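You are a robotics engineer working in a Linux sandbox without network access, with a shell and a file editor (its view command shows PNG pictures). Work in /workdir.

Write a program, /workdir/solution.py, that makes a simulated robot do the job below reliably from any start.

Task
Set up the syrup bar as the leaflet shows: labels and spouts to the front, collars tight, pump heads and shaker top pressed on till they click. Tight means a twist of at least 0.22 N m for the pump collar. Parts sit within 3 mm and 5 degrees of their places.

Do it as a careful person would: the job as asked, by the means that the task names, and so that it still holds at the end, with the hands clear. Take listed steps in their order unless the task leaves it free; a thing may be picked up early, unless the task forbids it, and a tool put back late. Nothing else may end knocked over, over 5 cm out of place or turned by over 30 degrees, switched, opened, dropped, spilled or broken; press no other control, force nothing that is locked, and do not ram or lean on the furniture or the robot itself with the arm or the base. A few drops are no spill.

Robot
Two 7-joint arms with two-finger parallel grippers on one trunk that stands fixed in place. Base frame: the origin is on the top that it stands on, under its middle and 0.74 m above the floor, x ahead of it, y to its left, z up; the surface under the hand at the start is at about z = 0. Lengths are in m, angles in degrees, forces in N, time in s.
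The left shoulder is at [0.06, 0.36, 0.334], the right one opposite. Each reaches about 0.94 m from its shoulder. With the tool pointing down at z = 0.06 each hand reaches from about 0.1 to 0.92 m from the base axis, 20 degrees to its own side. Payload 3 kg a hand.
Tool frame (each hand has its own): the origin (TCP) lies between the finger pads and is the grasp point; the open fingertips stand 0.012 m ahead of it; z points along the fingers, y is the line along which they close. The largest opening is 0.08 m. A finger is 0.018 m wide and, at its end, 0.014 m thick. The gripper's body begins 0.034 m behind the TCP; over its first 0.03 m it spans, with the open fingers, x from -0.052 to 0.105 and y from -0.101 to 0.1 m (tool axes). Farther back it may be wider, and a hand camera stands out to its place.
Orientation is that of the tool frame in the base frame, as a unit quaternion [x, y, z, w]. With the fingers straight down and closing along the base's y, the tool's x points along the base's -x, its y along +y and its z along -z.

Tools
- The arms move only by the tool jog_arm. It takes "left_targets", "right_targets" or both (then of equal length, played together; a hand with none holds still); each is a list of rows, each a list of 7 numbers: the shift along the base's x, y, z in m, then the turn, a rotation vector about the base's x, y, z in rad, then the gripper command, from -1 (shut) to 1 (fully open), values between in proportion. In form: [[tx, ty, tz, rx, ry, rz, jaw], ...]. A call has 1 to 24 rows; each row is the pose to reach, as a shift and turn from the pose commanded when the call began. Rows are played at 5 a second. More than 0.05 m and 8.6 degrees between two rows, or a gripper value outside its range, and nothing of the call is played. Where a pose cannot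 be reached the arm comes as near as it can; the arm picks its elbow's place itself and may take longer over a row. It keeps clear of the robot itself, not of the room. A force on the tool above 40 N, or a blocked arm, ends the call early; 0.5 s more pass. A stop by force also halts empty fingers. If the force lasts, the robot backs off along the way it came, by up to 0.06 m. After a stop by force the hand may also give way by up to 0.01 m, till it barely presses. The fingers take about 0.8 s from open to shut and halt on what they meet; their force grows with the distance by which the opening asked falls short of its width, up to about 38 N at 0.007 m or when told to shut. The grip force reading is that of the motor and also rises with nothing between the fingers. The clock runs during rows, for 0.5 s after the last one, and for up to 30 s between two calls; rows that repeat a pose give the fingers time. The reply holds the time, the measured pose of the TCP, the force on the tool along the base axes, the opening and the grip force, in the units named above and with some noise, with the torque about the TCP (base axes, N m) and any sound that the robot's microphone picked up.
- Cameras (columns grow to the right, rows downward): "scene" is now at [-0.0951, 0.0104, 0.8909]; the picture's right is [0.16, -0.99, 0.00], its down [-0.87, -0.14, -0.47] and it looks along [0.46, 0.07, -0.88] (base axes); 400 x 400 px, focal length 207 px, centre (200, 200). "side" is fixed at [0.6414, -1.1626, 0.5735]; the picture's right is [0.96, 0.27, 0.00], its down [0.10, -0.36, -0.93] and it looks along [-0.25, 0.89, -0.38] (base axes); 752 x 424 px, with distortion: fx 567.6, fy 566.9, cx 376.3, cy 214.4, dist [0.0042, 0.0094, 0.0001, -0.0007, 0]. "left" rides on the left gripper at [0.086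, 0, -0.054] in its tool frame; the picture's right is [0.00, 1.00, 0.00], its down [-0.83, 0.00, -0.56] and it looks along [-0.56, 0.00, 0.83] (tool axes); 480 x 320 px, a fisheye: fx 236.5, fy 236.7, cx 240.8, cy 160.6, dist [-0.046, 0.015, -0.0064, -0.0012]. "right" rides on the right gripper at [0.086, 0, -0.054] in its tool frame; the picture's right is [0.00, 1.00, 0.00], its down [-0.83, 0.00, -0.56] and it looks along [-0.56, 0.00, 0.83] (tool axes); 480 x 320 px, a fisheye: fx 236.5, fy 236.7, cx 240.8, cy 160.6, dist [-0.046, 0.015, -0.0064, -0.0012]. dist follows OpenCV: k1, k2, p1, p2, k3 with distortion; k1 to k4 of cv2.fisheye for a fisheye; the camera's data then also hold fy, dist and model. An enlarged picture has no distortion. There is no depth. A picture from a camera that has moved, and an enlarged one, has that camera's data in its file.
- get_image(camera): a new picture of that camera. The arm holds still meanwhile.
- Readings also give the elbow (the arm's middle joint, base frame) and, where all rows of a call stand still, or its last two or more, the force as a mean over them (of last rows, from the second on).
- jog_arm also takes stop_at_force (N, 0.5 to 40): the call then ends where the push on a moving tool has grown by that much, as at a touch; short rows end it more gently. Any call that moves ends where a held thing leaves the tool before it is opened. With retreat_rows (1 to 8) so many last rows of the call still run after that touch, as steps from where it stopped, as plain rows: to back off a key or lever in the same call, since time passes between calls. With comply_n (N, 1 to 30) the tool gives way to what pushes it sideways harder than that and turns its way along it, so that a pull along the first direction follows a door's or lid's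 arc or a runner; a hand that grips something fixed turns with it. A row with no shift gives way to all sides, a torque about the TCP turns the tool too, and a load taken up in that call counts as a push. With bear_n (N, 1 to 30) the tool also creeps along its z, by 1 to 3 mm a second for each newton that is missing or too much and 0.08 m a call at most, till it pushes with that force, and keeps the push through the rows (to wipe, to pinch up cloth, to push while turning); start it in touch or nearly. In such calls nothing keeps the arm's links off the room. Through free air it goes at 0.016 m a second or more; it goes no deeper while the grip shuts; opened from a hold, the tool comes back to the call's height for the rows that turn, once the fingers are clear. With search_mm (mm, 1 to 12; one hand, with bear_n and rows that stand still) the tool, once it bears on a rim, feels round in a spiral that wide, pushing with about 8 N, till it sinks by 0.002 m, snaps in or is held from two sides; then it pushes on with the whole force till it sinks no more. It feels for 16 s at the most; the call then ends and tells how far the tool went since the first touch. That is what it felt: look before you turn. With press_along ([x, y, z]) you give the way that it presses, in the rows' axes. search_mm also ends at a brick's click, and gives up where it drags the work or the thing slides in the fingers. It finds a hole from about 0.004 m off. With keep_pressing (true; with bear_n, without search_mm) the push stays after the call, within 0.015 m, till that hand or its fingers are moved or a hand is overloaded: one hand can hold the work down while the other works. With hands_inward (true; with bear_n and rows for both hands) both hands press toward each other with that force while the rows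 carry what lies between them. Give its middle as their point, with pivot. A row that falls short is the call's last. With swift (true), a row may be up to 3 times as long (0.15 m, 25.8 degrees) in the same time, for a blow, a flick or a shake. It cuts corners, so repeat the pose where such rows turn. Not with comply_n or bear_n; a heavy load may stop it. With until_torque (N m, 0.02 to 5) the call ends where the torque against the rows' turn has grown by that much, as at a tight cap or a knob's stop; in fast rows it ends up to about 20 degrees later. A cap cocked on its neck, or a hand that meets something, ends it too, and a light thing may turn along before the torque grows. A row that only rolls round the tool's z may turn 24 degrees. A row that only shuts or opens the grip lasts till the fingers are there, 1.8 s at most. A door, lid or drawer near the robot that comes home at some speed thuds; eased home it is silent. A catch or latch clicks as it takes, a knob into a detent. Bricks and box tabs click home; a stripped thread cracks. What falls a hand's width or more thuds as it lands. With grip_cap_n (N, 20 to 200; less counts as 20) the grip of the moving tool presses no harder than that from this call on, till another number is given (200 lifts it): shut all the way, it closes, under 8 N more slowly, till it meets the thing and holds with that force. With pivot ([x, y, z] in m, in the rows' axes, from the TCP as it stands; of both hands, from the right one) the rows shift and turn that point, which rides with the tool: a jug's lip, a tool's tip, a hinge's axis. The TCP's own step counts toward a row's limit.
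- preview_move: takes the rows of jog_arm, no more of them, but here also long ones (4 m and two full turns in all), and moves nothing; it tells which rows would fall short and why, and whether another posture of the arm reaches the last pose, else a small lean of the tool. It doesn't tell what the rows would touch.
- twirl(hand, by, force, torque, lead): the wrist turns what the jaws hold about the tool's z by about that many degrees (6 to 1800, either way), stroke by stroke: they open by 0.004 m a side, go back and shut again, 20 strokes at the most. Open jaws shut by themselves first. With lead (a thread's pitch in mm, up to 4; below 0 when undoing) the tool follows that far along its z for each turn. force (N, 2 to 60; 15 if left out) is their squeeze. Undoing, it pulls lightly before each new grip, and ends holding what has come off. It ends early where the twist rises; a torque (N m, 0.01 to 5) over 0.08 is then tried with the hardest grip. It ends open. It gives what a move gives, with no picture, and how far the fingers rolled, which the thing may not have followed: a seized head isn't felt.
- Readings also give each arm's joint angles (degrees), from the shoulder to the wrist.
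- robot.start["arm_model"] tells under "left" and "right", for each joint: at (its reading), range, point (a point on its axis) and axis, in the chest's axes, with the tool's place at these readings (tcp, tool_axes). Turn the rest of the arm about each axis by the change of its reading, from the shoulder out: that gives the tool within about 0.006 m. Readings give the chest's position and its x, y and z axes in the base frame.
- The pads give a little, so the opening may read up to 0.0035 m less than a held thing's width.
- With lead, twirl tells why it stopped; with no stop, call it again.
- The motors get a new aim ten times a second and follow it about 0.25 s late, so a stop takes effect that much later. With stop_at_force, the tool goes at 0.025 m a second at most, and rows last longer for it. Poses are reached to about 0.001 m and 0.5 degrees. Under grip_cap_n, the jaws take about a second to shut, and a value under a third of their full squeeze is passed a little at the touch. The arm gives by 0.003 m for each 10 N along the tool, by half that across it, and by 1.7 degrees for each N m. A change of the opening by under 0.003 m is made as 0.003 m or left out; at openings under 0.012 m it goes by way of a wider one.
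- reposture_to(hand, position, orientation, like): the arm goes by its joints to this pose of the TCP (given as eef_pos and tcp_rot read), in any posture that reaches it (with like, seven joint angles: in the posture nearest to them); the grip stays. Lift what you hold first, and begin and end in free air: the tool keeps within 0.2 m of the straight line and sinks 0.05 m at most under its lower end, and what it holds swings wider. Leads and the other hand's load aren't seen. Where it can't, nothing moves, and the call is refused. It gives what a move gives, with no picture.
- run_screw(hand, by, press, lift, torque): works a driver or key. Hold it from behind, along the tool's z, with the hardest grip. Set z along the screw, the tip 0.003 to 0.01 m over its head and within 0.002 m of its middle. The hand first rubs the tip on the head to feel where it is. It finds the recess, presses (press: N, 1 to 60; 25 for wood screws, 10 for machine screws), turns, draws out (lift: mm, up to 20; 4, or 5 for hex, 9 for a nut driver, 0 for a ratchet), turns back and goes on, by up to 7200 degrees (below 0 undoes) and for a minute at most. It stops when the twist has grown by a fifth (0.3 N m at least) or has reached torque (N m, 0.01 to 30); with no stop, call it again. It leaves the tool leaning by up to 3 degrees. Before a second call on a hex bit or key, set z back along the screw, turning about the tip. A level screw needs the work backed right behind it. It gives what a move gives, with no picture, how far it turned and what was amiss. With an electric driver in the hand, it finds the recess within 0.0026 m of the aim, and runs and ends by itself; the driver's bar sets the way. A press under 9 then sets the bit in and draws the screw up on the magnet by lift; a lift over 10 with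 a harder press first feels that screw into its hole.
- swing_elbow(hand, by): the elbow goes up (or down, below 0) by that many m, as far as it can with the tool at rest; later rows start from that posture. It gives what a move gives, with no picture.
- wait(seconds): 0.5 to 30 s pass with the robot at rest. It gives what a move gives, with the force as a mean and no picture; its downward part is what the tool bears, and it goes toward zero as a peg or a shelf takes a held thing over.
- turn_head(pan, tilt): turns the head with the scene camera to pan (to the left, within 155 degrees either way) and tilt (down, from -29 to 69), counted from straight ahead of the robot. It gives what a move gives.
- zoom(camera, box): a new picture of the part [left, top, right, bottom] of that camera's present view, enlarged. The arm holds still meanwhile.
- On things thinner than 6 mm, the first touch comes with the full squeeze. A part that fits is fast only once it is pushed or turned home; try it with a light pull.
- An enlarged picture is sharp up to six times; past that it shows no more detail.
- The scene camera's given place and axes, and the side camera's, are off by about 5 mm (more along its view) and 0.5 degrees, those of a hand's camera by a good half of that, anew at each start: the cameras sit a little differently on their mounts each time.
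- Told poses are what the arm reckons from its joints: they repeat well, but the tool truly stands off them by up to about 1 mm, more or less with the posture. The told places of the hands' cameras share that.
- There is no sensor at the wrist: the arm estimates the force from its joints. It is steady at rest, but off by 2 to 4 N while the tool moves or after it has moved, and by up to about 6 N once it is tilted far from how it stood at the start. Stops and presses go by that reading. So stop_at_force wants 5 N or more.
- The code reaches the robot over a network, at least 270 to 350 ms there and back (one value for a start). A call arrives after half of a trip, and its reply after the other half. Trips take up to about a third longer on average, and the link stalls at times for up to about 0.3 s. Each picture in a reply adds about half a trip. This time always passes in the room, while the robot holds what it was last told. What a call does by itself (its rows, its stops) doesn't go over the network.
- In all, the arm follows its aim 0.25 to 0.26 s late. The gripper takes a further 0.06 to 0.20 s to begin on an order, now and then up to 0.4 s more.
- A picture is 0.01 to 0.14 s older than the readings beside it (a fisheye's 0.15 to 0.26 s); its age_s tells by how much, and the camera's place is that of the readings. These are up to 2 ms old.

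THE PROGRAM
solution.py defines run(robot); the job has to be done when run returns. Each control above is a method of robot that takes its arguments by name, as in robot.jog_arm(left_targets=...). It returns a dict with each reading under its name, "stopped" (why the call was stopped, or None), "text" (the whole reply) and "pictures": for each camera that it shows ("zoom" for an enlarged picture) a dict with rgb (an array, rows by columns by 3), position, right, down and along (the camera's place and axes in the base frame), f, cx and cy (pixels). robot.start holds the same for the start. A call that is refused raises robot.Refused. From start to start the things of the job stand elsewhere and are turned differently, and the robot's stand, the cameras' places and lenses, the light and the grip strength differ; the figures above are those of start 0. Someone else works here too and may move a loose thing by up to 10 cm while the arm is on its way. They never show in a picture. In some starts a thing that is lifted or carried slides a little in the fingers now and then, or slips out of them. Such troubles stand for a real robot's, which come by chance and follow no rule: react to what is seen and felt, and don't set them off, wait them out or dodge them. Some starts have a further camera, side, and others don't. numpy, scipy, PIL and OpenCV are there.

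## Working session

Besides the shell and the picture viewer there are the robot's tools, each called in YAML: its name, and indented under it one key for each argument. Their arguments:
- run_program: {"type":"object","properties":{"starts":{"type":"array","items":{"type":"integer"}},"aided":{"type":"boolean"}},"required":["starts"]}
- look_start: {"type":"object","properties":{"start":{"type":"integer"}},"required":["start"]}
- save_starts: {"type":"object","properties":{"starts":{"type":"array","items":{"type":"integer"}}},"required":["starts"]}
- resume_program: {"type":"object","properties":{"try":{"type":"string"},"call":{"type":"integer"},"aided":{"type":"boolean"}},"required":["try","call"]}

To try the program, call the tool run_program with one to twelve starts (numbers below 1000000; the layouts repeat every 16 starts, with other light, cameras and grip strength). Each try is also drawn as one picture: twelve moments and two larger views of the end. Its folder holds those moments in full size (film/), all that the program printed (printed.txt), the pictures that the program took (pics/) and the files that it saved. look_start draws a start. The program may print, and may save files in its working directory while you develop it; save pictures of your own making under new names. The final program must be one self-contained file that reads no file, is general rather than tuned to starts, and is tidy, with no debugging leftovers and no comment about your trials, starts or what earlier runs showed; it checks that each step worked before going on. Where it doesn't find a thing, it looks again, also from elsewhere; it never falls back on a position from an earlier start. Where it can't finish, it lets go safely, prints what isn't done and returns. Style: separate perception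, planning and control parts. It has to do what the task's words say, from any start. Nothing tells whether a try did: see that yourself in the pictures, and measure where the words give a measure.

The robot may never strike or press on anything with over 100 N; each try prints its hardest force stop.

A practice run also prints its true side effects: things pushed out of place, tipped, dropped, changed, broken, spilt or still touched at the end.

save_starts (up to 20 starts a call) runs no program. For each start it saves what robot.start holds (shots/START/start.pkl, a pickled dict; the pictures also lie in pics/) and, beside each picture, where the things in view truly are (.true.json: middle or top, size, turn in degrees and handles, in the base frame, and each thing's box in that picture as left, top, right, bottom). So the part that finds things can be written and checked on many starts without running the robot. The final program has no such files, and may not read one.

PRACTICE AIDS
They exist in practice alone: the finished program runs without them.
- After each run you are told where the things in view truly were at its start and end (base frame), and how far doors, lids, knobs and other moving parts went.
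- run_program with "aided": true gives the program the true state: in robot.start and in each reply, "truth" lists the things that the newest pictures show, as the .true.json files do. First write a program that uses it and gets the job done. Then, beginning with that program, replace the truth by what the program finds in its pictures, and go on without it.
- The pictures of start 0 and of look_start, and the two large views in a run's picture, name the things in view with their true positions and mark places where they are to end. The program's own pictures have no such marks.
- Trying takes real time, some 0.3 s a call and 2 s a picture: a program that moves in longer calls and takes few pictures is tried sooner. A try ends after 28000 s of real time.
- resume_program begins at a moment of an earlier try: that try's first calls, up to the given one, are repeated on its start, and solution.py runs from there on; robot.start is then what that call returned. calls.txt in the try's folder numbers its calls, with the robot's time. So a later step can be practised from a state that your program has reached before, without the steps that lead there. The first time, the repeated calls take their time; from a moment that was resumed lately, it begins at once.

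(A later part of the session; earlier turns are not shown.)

```bash
cd /workdir; W=170 dev/lg 013_start0 | grep -vE "^#|firm/" | head -150 | awk '/== chocolate/{s=1} /== pump of the cake/{s=0} /== pump of the choc/{s=1} /== collar/{s=0} !s || /left|CHECK|in hand/'; dev/lg 013_start0 | tail -12
```

```text
 calibrated left [np.float64(0.76) np.float64(0.73) np.float64(0.69)] ERR [0.14 -0.74 -0.02] yaw -0.2 tilt 0.0/0
 calibrated right [np.float64(0.72) np.float64(0.73) np.float64(0.71)] ERR [-1.08 0.15 0.01] yaw -0.3 tilt 0.0/0
left [0.4 1.27 -3.79] [-0.19 0.03 0.01]
right [2.16 1.09 2.17] [0.05 0.07 -0.01]
scene [-2.51 -0.85 0.5 ] [0.22 -0.63 0.13]
CHECKPOINT 42 cpu 34 real 58
== drip trough
 measure drip trough 0.58 259 moved [0.19 -0.12 -0.07] -0.03 ERR [-0.63 1.65 -0.08] yaw -0.3 tilt 0.0/0
 measure drip trough 0.59 171 moved [-0.65 -2.17 -0.1 ] 0.01 ERR [-1.28 -0.52 -0.11] yaw -0.3 tilt 0.0/0
 measure drip trough 0.55 116 moved [-0.14 -2.91 0.08] 0.12 ERR [-1.41 -1.25 0.07] yaw -0.1 tilt 0.0/0
 in hand 0.65 108 [0.11 1.08 1.82] [0.67 -0.73 -0.45] ERR [0.54 1.19 -1.21] yaw 0.8 tilt 1.1/0
 measure stand 0.79 301 moved [0.19 -0.31 -0.16] 0.04 ERR [-0.89 -0.15 -0.15] yaw -0.3 tilt 0.0/0
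 in hand 0.59 108 [0.04 0.12 -0.39] [0.26 0.05 -0.14] ERR [-0.04 0.81 -0.11] yaw 1.0 tilt 0.4/1
 measure stand 0.83 293 moved [-0.27 -0.05 -0.44] -0.29 ERR [-1.16 -0.19 -0.44] yaw -0.6 tilt 0.0/0
 left -1.2 [0.75 0.2 ]
 measure drip trough 0.64 173 moved [-0.3 -1.44 -0.07] -0.01 ERR [-0.57 -0.3 -0.06] yaw 0.4 tilt 0.0/0
CHECKPOINT 70 cpu 39 real 80
== cake batter flask
 measure cake batter flask 0.6 247 moved [-0.61 -1.81 0. ] -1.31 ERR [-0.64 -1.69 -0.51] yaw -0.2 tilt 0.0/0
 measure cake batter flask 0.64 234 moved [0.3 0.51 -0.05] 0.02 ERR [-0.37 -1.14 -0.56] yaw -0.2 tilt 0.0/0
 measure cake batter flask 0.56 244 moved [0.04 -0.17 0.3 ] 0.29 ERR [-0.32 -1.34 -0.21] yaw 0.1 tilt 0.0/0
 in hand 0.55 223 [0.42 0.35 0.49] [0.28 -0.18 -0.22] ERR [0.75 -0.42 1.09] yaw 0.4 tilt 0.3/0
 measure stand 0.83 508 moved [1.53 -0.77 -0.03] 0.49 ERR [0.36 -0.97 -0.03] yaw -0.1 tilt 0.0/0
 in hand 0.6 224 [-0.34 -0.11 0.16] [0.27 0.16 0.41] ERR [1.17 -0.37 0.03] yaw 0.6 tilt 0.3/1
 measure stand 0.84 494 moved [-0.02 -0.06 -0.04] -0.03 ERR [0.34 -1.04 -0.03] yaw -0.1 tilt 0.0/0
 left 0.6 [-0.19 -0.3 ]
 measure cake batter flask 0.61 221 moved [-0.6 1.29 0.08] -0.25 ERR [0.61 0.16 -0.41] yaw 0.6 tilt 0.0/0
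CHECKPOINT 99 cpu 46 real 108
 in hand 0.65 223 [-1.78 0.01 0.05] [-0.27 -0.81 -0.7 ] ERR [-2.21 1.22 -0.16] yaw -0.2 tilt 0.6/0
 in hand 0.66 222 [0.48 -0.04 0.15] [-0.02 -0.06 -0.55] ERR [-1.73 1.13 -0.42] yaw 0.3 tilt 0.3/1
 left 27.7 [0.81 0.18]
 left 27.8 [0.81 0.58]
 left 0.6 [-2.59 0.18]
CHECKPOINT 127 cpu 52 real 143
 job.fill(site); checkpoint(job)
 ~~~~~~~~^^^^^^
 File "solution.py" line 1663 in fill
 seated = self.bring(hand site)
 File "solution.py" line 1624 in bring
 self.mover.go(self.planner.placings(hand thing inverse(held) self.targets(site) site.looks[0]))
 ~~~~~~~~~~~~~^^^^^^^^^^^^^^^^^^^^^^^^^^^^^^^^^^^^^^^^^^^^^^^^^^^^^^^^^^^^^^^^^^^^^^^^^^^^^^^^^^^^^^
 File "solution.py" line 1383 in go
 raise Trouble("there is no way to get there")
<run_path>.Trouble: there is no way to get there

REAL 157 cpu 58
```

```bash
cd /workdir; ls dev runs; wc -l dev/p*.py; tail -30 runs/013_start0/log.txt
```

```text
dev:
base_x.py
build.py
devtail.py
kin0.py
kin1.py
lg
lib.py
off.py
p0_head.py
p1_shapes.py
p2a_fit.py
p2b_find.py
p3_plan.py
p3b_grasp.py
p4_move.py
p5_job.py
show.py
t1.py
t10.py
t11.py
t1b.py
t2.py
t3.py
t3b.py
t4.py
t5.py
t6.py
t7.py
t8.py
t8b.py
t9.py
t_dbg.py
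t_reach.py
x1.py
x2.py
x3.py
x_data.py
x_survey.py

runs:
002_start0
003_start1
003_start12
003_start19
003_start2
003_start3
003_start5
003_start6
003_start7
004_start0
005_start0
006_start0
007_start32
007_start33
007_start34
007_start35
007_start36
007_start37
007_start38
007_start39
008_start0
009_start0
010_start0
011_start0
012_start0
013_start0
  125 dev/p0_head.py
  146 dev/p1_shapes.py
  268 dev/p2a_fit.py
  152 dev/p2b_find.py
  293 dev/p3_plan.py
  218 dev/p3b_grasp.py
  133 dev/p4_move.py
  339 dev/p5_job.py
 1674 total
#133 zoom {'camera': 'left', 'box': [187, 96, 293, 237]}
   measure raspberry flask 0.63 247 moved [-1.09 -3.28 -0.05] 1.43 ERR [-0.52 -0.83 -0.56] yaw -0.4 tilt 0.0/0
#134 reposture_to  l  t 276.5 p [0.4599, 0.324, 0.3798] F [-0.3, 0.1, -0.5] T [0.09, -0.14, -0.12] w 0.05 0.0 q [94.5, 80.6, -124.5, 133.1, 58.4, 106.9, 73.5] dq 1 
#135 reposture_to  l  t 278.6 p [0.3119, 0.5409, 0.1975] F [-0.5, -0.5, 0.1] T [0.24, -0.1, 0.02] w 0.05 0.1 q [79.1, 78.3, -106.9, 163.9, 70.9, 83.3, 28.1] dq 2 
#136 jog_arm  l d=[0. 0. 0.] j=0.25 n=1 t 279.6 p [0.3123, 0.5407, 0.1976] F [-0.5, -0.4, 0.1] T [0.23, -0.1, 0.02] w 0.05 0.1  
#137 zoom {'camera': 'left', 'box': [174, 53, 304, 206]}
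   measure raspberry flask 0.72 234 moved [0.61 0.66 0.07] -0.24 ERR [ 0.05 -0.17 -0.44] yaw -0.6 tilt 0.0/0
#138 jog_arm  l d=[  0.6   0.7 -20. ] j=0.25 n=2 t 281.4 p [0.3126, 0.5407, 0.1779] F [-0.7, -0.4, -0.4] T [0.05, -0.17, -0.02] w 0.05 0.1  
#139 jog_arm {'stop_at_force': 10} l d=[  0.   0. -50.] j=0.25 n=3 t 284.2 p [0.3131, 0.5407, 0.1279] F [-1.0, 0.7, 0.6] T [-0.12, -0.2, 0.05] w 0.05 0.0  
#140 zoom {'camera': 'left', 'box': [160, 78, 313, 292]}
   measure raspberry flask 0.6 243 moved [-0.15  0.36  0.08] -0.18 ERR [-0.13  0.22 -0.43] yaw -0.8 tilt 0.0/0
#141 jog_arm  l d=[0. 0. 0.] j=-1.00 n=1 t 286.3 p [0.3131, 0.5403, 0.1283] F [0.2, 1.0, 0.6] T [-0.15, -0.14, -0.09] w 0.028 37.3  
#142 jog_arm  l d=[ 0.  0. 60.] j=-1.00 n=5 t 288.1 p [0.3128, 0.5406, 0.1887] F [-1.0, -0.8, -4.4] T [0.19, -0.21, -0.15] w 0.028 37.9  
Traceback (most recent call last):
  File "solution.py", line 1720, in run
    try: (globals().get('experiment') or _run)(SPY)
         ~~~~~~~~~~~~~~~~~~~~~~~~~~~~~~~~~~~~~^^^^^
  File "solution.py", line 1748, in experiment
    job.fill(site); checkpoint(job)
    ~~~~~~~~^^^^^^
  File "solution.py", line 1663, in fill
    seated = self.bring(hand, site)
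  File "solution.py", line 1624, in bring
    self.mover.go(self.planner.placings(hand, thing, inverse(held), self.targets(site), site.looks[0]))
    ~~~~~~~~~~~~~^^^^^^^^^^^^^^^^^^^^^^^^^^^^^^^^^^^^^^^^^^^^^^^^^^^^^^^^^^^^^^^^^^^^^^^^^^^^^^^^^^^^^^
  File "solution.py", line 1383, in go
    raise Trouble("there is no way to get there")
<run_path>.Trouble: there is no way to get there

REAL 157 cpu 58
```

```bash
cd /workdir; cat dev/p0_head.py dev/p1_shapes.py
```

```text
"""Sets up the syrup bar as its leaflet shows.

The file has four parts: the shapes of the things, perception (finding things and measuring their
poses in pictures), planning (arm postures and collision-free ways) and control (moves, skills and
the order of the job). Lengths are in metres and angles in radians unless a name says otherwise.
"""
from dataclasses import dataclass, field, replace
from functools import cached_property

import cv2
import numpy as np
from scipy import ndimage
from scipy.spatial.transform import Rotation

HANDS = ("left", "right")
OTHER = {"left": "right", "right": "left"}
UP = np.array([0.0, 0.0, 1.0])
DEG = np.pi / 180


class Trouble(Exception):
    """A step did not go as it should."""


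def pose(position=(0, 0, 0), rotation=None):
    T = np.eye(4)
    T[:3, 3] = position
    if rotation is not None:
        T[:3, :3] = rotation
    return T


def turn(axis, angle):
    return Rotation.from_euler(axis, angle).as_matrix()


def upright(x, y, z=0.0, yaw=0.0):
    return pose((x, y, z), turn("z", yaw))


def shifted(T, shift):
    return pose(T[:3, 3] + shift, T[:3, :3])


def raised(T, height):
    return shifted(T, height * UP)


def backed(T, distance):
    return shifted(T, -distance * T[:3, 2])


def inverse(T):
    return pose(-T[:3, :3].T @ T[:3, 3], T[:3, :3].T)


def apply(T, points):
    return np.asarray(points) @ T[:3, :3].T + T[:3, 3]


def yaw_of(T):
    return np.arctan2(T[1, 0] - T[0, 1], T[0, 0] + T[1, 1])


def lean_of(T):
    return np.arccos(np.clip(T[2, 2], -1, 1))


def wrap(angle, period=2 * np.pi):
    return (angle + period / 2) % period - period / 2


def unit(v):
    return v / (np.linalg.norm(v, axis=-1, keepdims=True) + 1e-12)


def rotation_between(A, B):
    """The rotation vector, in base axes, that takes pose A's axes to pose B's."""
    return Rotation.from_matrix(B[:3, :3] @ A[:3, :3].T).as_rotvec()


def apart(A, B):
    return np.linalg.norm(A[:2, 3] - B[:2, 3])


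def tool_pose(position, heading, tilt=0.0):
    """Fingers down, the hand camera looking toward `heading`; `tilt` leans the fingers that way too."""
    return pose(position, turn("z", heading) @ turn("y", np.pi - tilt))


@dataclass
class Solid:
    """A box, or with `radius` a box rounded in plan (an upright cylinder if it has no width)."""
    frame: np.ndarray
    half: tuple
    radius: float = 0.0

    def moved(self, T):
        return Solid(T @ self.frame, self.half, self.radius)


def box(x, y, z):
    bounds = np.array([x, y, z], float)
    return Solid(pose(bounds.mean(1)), tuple(np.diff(bounds)[:, 0] / 2))


def cylinder(radius, z, x=0.0, y=0.0):
    return Solid(pose((x, y, np.mean(z))), (0.0, 0.0, (z[1] - z[0]) / 2), radius)


def moved(solids, T):
    return [solid.moved(T) for solid in solids]


def distances(solids, points):
    """Signed distances from points (..., 3) to each solid: (..., len(solids))."""
    frames = np.array([s.frame for s in solids], np.float32)
    axes = frames[:, :3, :3].transpose(1, 2, 0).reshape(3, -1)
    origins = np.einsum("sij,si->js", frames[:, :3, :3], frames[:, :3, 3])
    flat = np.asarray(points, np.float32).reshape(-1, 3)
    d = np.abs((flat @ axes).reshape(len(flat), 3, -1) - origins) - np.array([s.half for s in solids], np.float32).T
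    plan = (np.hypot(np.maximum(d[:, 0], 0), np.maximum(d[:, 1], 0)) + np.minimum(np.maximum(d[:, 0], d[:, 1]), 0)
            - np.array([s.radius for s in solids], np.float32))
    out = np.hypot(np.maximum(plan, 0), np.maximum(d[:, 2], 0)) + np.minimum(np.maximum(plan, d[:, 2]), 0)
    return out.reshape(np.shape(points)[:-1] + (len(solids),))


# ======================================================================================================
# The things. A thing's frame stands at the middle of its foot, z up, with its front toward -y.
# ======================================================================================================

def segment(a, b, spacing):
    a, b = np.array(a, float), np.array(b, float)
    count = max(2, int(np.linalg.norm(b - a) / spacing))
    t = (np.arange(count)[:, None] + 0.75) / (count + 0.5)
    return np.hstack([a + t * (b - a), np.tile(unit(b - a), (count, 1))])


def circle(radius, z, count, x=0.0, y=0.0):
    angle = np.arange(count) * 2 * np.pi / count
    c, s, one = np.cos(angle), np.sin(angle), np.ones(count)
    return np.stack([x + radius * c, y + radius * s, z * one, -s, c, 0 * one], 1)


def rectangle(x, y, z, spacing, corner=0.0):
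    return ([segment((x[0] + corner, v, z), (x[1] - corner, v, z), spacing) for v in y]
            + [segment((u, y[0] + corner, z), (u, y[1] - corner, z), spacing) for u in x])


def span(middle, half):
    return middle - half, middle + half


def walls(x, y, z, thickness):
    return [box((x[0], x[0] + thickness), y, z), box((x[1] - thickness, x[1]), y, z),
            box(x, (y[0], y[0] + thickness), z), box(x, (y[1] - thickness, y[1]), z)]


@dataclass(eq=False)
class Shape:
    """`creases` are rows of edge points with their tangents and `barrels` (radius, z0, z1) the round parts whose
    outline is seen. `opaque` solids hide what lies behind them and `bulk` is kept clear of. `lid` is the height of
    the level face that is looked for, and the edges repeat after a turn by `symmetry` (0 for any turn)."""
    name: str
    creases: list
    opaque: list
    bulk: list
    barrels: list = field(default_factory=list)
    lid: float = 0.0
    symmetry: float = 0.0

    @property
    def radius(self):
        return np.linalg.norm(np.vstack(self.creases)[:, :2], axis=1).max()

    def edges(self, eye):
        rows = list(self.creases)
        for radius, z0, z1 in self.barrels:
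            if np.hypot(eye[0], eye[1]) > 2 * radius:
                for side in (-1, 1):
                    angle = np.arctan2(eye[1], eye[0]) + side * np.arccos(radius / np.hypot(eye[0], eye[1]))
                    x, y = radius * np.cos(angle), radius * np.sin(angle)
                    rows.append(segment((x, y, z0), (x, y, z1), max(radius / 6, 0.001)))
        return rows


FLOOR_Z = 0.016
POCKET_X, POCKET_Y = (-0.152, -0.076, 0.0, 0.076), 0.0255
RING_X, TROUGH_X, TROUGH_Y = 0.152, -0.038, -0.0335


def stand_shape():
    plate = span(0, 0.1948), span(0, 0.0623)
    rim, bed = (span(TROUGH_X, 0.15), span(TROUGH_Y, 0.025)), (span(TROUGH_X, 0.146), span(TROUGH_Y, 0.021))
    creases = rectangle(*plate, FLOOR_Z - 0.0003, 0.005, 0.003) + rectangle(*plate, 0.0003, 0.005, 0.003)
    creases += rectangle(*rim, 0.022, 0.008) + rectangle(*bed, 0.022, 0.008) + rectangle(*bed, FLOOR_Z, 0.008)
    creases += [circle(0.0276, 0.036, 36, RING_X, POCKET_Y), circle(0.0247, 0.036, 36, RING_X, POCKET_Y),
                circle(0.0276, FLOOR_Z, 24, RING_X, POCKET_Y)]
    opaque = [box(*plate, (0.001, FLOOR_Z - 0.001)), cylinder(0.0276, (0.01, 0.036), RING_X, POCKET_Y)] + walls(*rim, (0.01, 0.022), 0.004)
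    for x in POCKET_X:
        for half, z, spacing in ((0.031, 0.044, 0.005), (0.028, 0.044, 0.005), (0.031, FLOOR_Z, 0.008), (0.026, FLOOR_Z, 0.008)):
            creases += rectangle(span(x, half), span(POCKET_Y, half), z, spacing)
        opaque += walls(span(x, 0.031), span(POCKET_Y, 0.031), (0.01, 0.044), 0.003)
    bulk = [box(*plate, (0, 0.022)), box((-0.183, 0.107), span(POCKET_Y, 0.031), (0, 0.044)),
            cylinder(0.028, (0, 0.036), RING_X, POCKET_Y)]
    return Shape("stand", creases, opaque, bulk, lid=FLOOR_Z, symmetry=2 * np.pi)


def flask_shape(name):
    side = span(0, 0.0245)
    creases = rectangle(side, side, 0.103, 0.002) + rectangle(span(0, 0.025), span(0, 0.025), 0.0, 0.004, 0.003)
    creases += [segment((x, y, 0.003), (x, y, 0.098), 0.005) for x in side for y in side]
    creases += [circle(0.0135, 0.1346, 16), circle(0.0096, 0.1346, 12), circle(0.0232, 0.103, 32)]
    body = box(side, side, (0.001, 0.103))
    return Shape(name, creases, [body], [body, cylinder(0.015, (0.1, 0.135))], [(0.0135, 0.12, 0.134)], 0.103, np.pi / 2)


def round_shape(name, steps, rings, lid):
    """A turned part from its steps (radius, z0, z1) and its visible rings (radius, z)."""
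    solids = [cylinder(radius, (z0, z1)) for radius, z0, z1 in steps]
    return Shape(name, [circle(radius, z, int(16 + 1800 * radius)) for radius, z in rings], solids, solids, steps, lid)


def head_shape():
    body = round_shape("pump head", [(0.014, 0, 0.0188)], [(0.014, 0.0188), (0.012, 0.0209), (0.014, 0.0)], 0.02)
    spout = [segment((x, -0.015, z), (x, -0.055, z), 0.002) for x in span(0, 0.004) for z in (0.019, 0.012)]
    tip = segment((-0.004, -0.0549, 0.019), (0.004, -0.0549, 0.019), 0.0015)
    solids = body.bulk + [box(span(0, 0.004), (-0.055, -0.01), (0.012, 0.019))]
    return replace(body, creases=body.creases + spout + [tip], opaque=solids, bulk=solids, symmetry=2 * np.pi)


def top_shape():
    body = round_shape("shaker top", [(0.0232, 0.0, 0.0141)], [(0.0232, 0.0), (0.0231, 0.0141), (0.0217, 0.016)], 0.016)
    dots = [circle(0.0015, 0.016, 8, *middle[:2]) for radius, count in ((0, 1), (0.00687, 6), (0.01371, 12))
            for middle in circle(radius, 0, count)]
    return replace(body, creases=body.creases + dots, symmetry=np.pi / 3)


def trough_shape():
    x, y = span(0, 0.145), span(0, 0.02)
    creases = (rectangle(x, y, 0.0195, 0.002, 0.006) + rectangle(span(0, 0.1435), span(0, 0.0185), 0.0198, 0.002, 0.006)
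               + rectangle(x, y, 0.001, 0.004, 0.006))
    creases = [rows[::3] if len(rows) > 30 else rows for rows in creases]
    return Shape("drip trough", creases, [box(x, y, (0, 0.0195))], walls(x, y, (0, 0.02), 0.0015), lid=0.02, symmetry=np.pi)


def rack_shape():
    x, y = span(0, 0.109), span(0, 0.0217)
    creases = rectangle(x, y, RACK_Z, 0.004) + [circle(0.0136, RACK_Z + 0.0015, 16, hole) for hole in RACK_HOLES]
    return Shape("rack", creases, [box(x, y, (RACK_Z - 0.012, RACK_Z))], [box(x, span(0, 0.031), (0, RACK_Z))],
                 lid=RACK_Z, symmetry=np.pi)


def leaflet_shape():
    lean = pose(rotation=turn("x", 60 * DEG))
    flat = rectangle(span(0, 0.212), (0, 0.302), 0, 0.008) + rectangle((0.01, 0.196), (0.015, 0.074), 0, 0.003)
    creases = [np.hstack([apply(lean, rows[:, :3]), apply(lean, rows[:, 3:])]) for rows in flat]
    bulk = [box(span(0, 0.214), (0, 0.306), (-0.02, 0)).moved(lean), box(span(0, 0.214), (0.12, 0.2), (0, 0.2))]
    return Shape("leaflet", creases, bulk[:1], bulk, symmetry=2 * np.pi)


RACK_Z, RACK_HOLES = 0.122, (-0.078, -0.026, 0.026, 0.078)
STAND, TROUGH, HEAD, TOP = stand_shape(), trough_shape(), head_shape(), top_shape()
FLASKS = [flask_shape(flavour + " flask") for flavour in ("cake batter", "chocolate", "raspberry", "mint")]
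RACK, LEAFLET = rack_shape(), leaflet_shape()
PUMP = round_shape("pump", [(0.003, 0.001, 0.064), (0.009, 0.081, 0.116), (0.0136, 0.116, 0.1175), (0.006, 0.1175, 0.145), (0.004, 0.146, 0.155)],
                   [(0.003, 0.0005), (0.0135, 0.1175), (0.006, 0.1448), (0.004, 0.155), (0.003, 0.156)], 0.1175)
COLLAR = round_shape("pump collar", [(0.0184, 0.0, 0.013)], [(0.0177, 0.0171), (0.0065, 0.0171), (0.0182, 0.0)], 0.017)
COLLAR.opaque = COLLAR.bulk = COLLAR.bulk + [cylinder(0.0177, (0.013, 0.0171))]
SHAKER = round_shape("sprinkle shaker", [(0.022, 0.002, 0.053)], [(0.022, 0.0), (0.022, 0.053), (0.0189, 0.0675), (0.0166, 0.0675)], 0.03)
SHAKER.bulk = SHAKER.bulk + [cylinder(0.019, (0.053, 0.068))]
```

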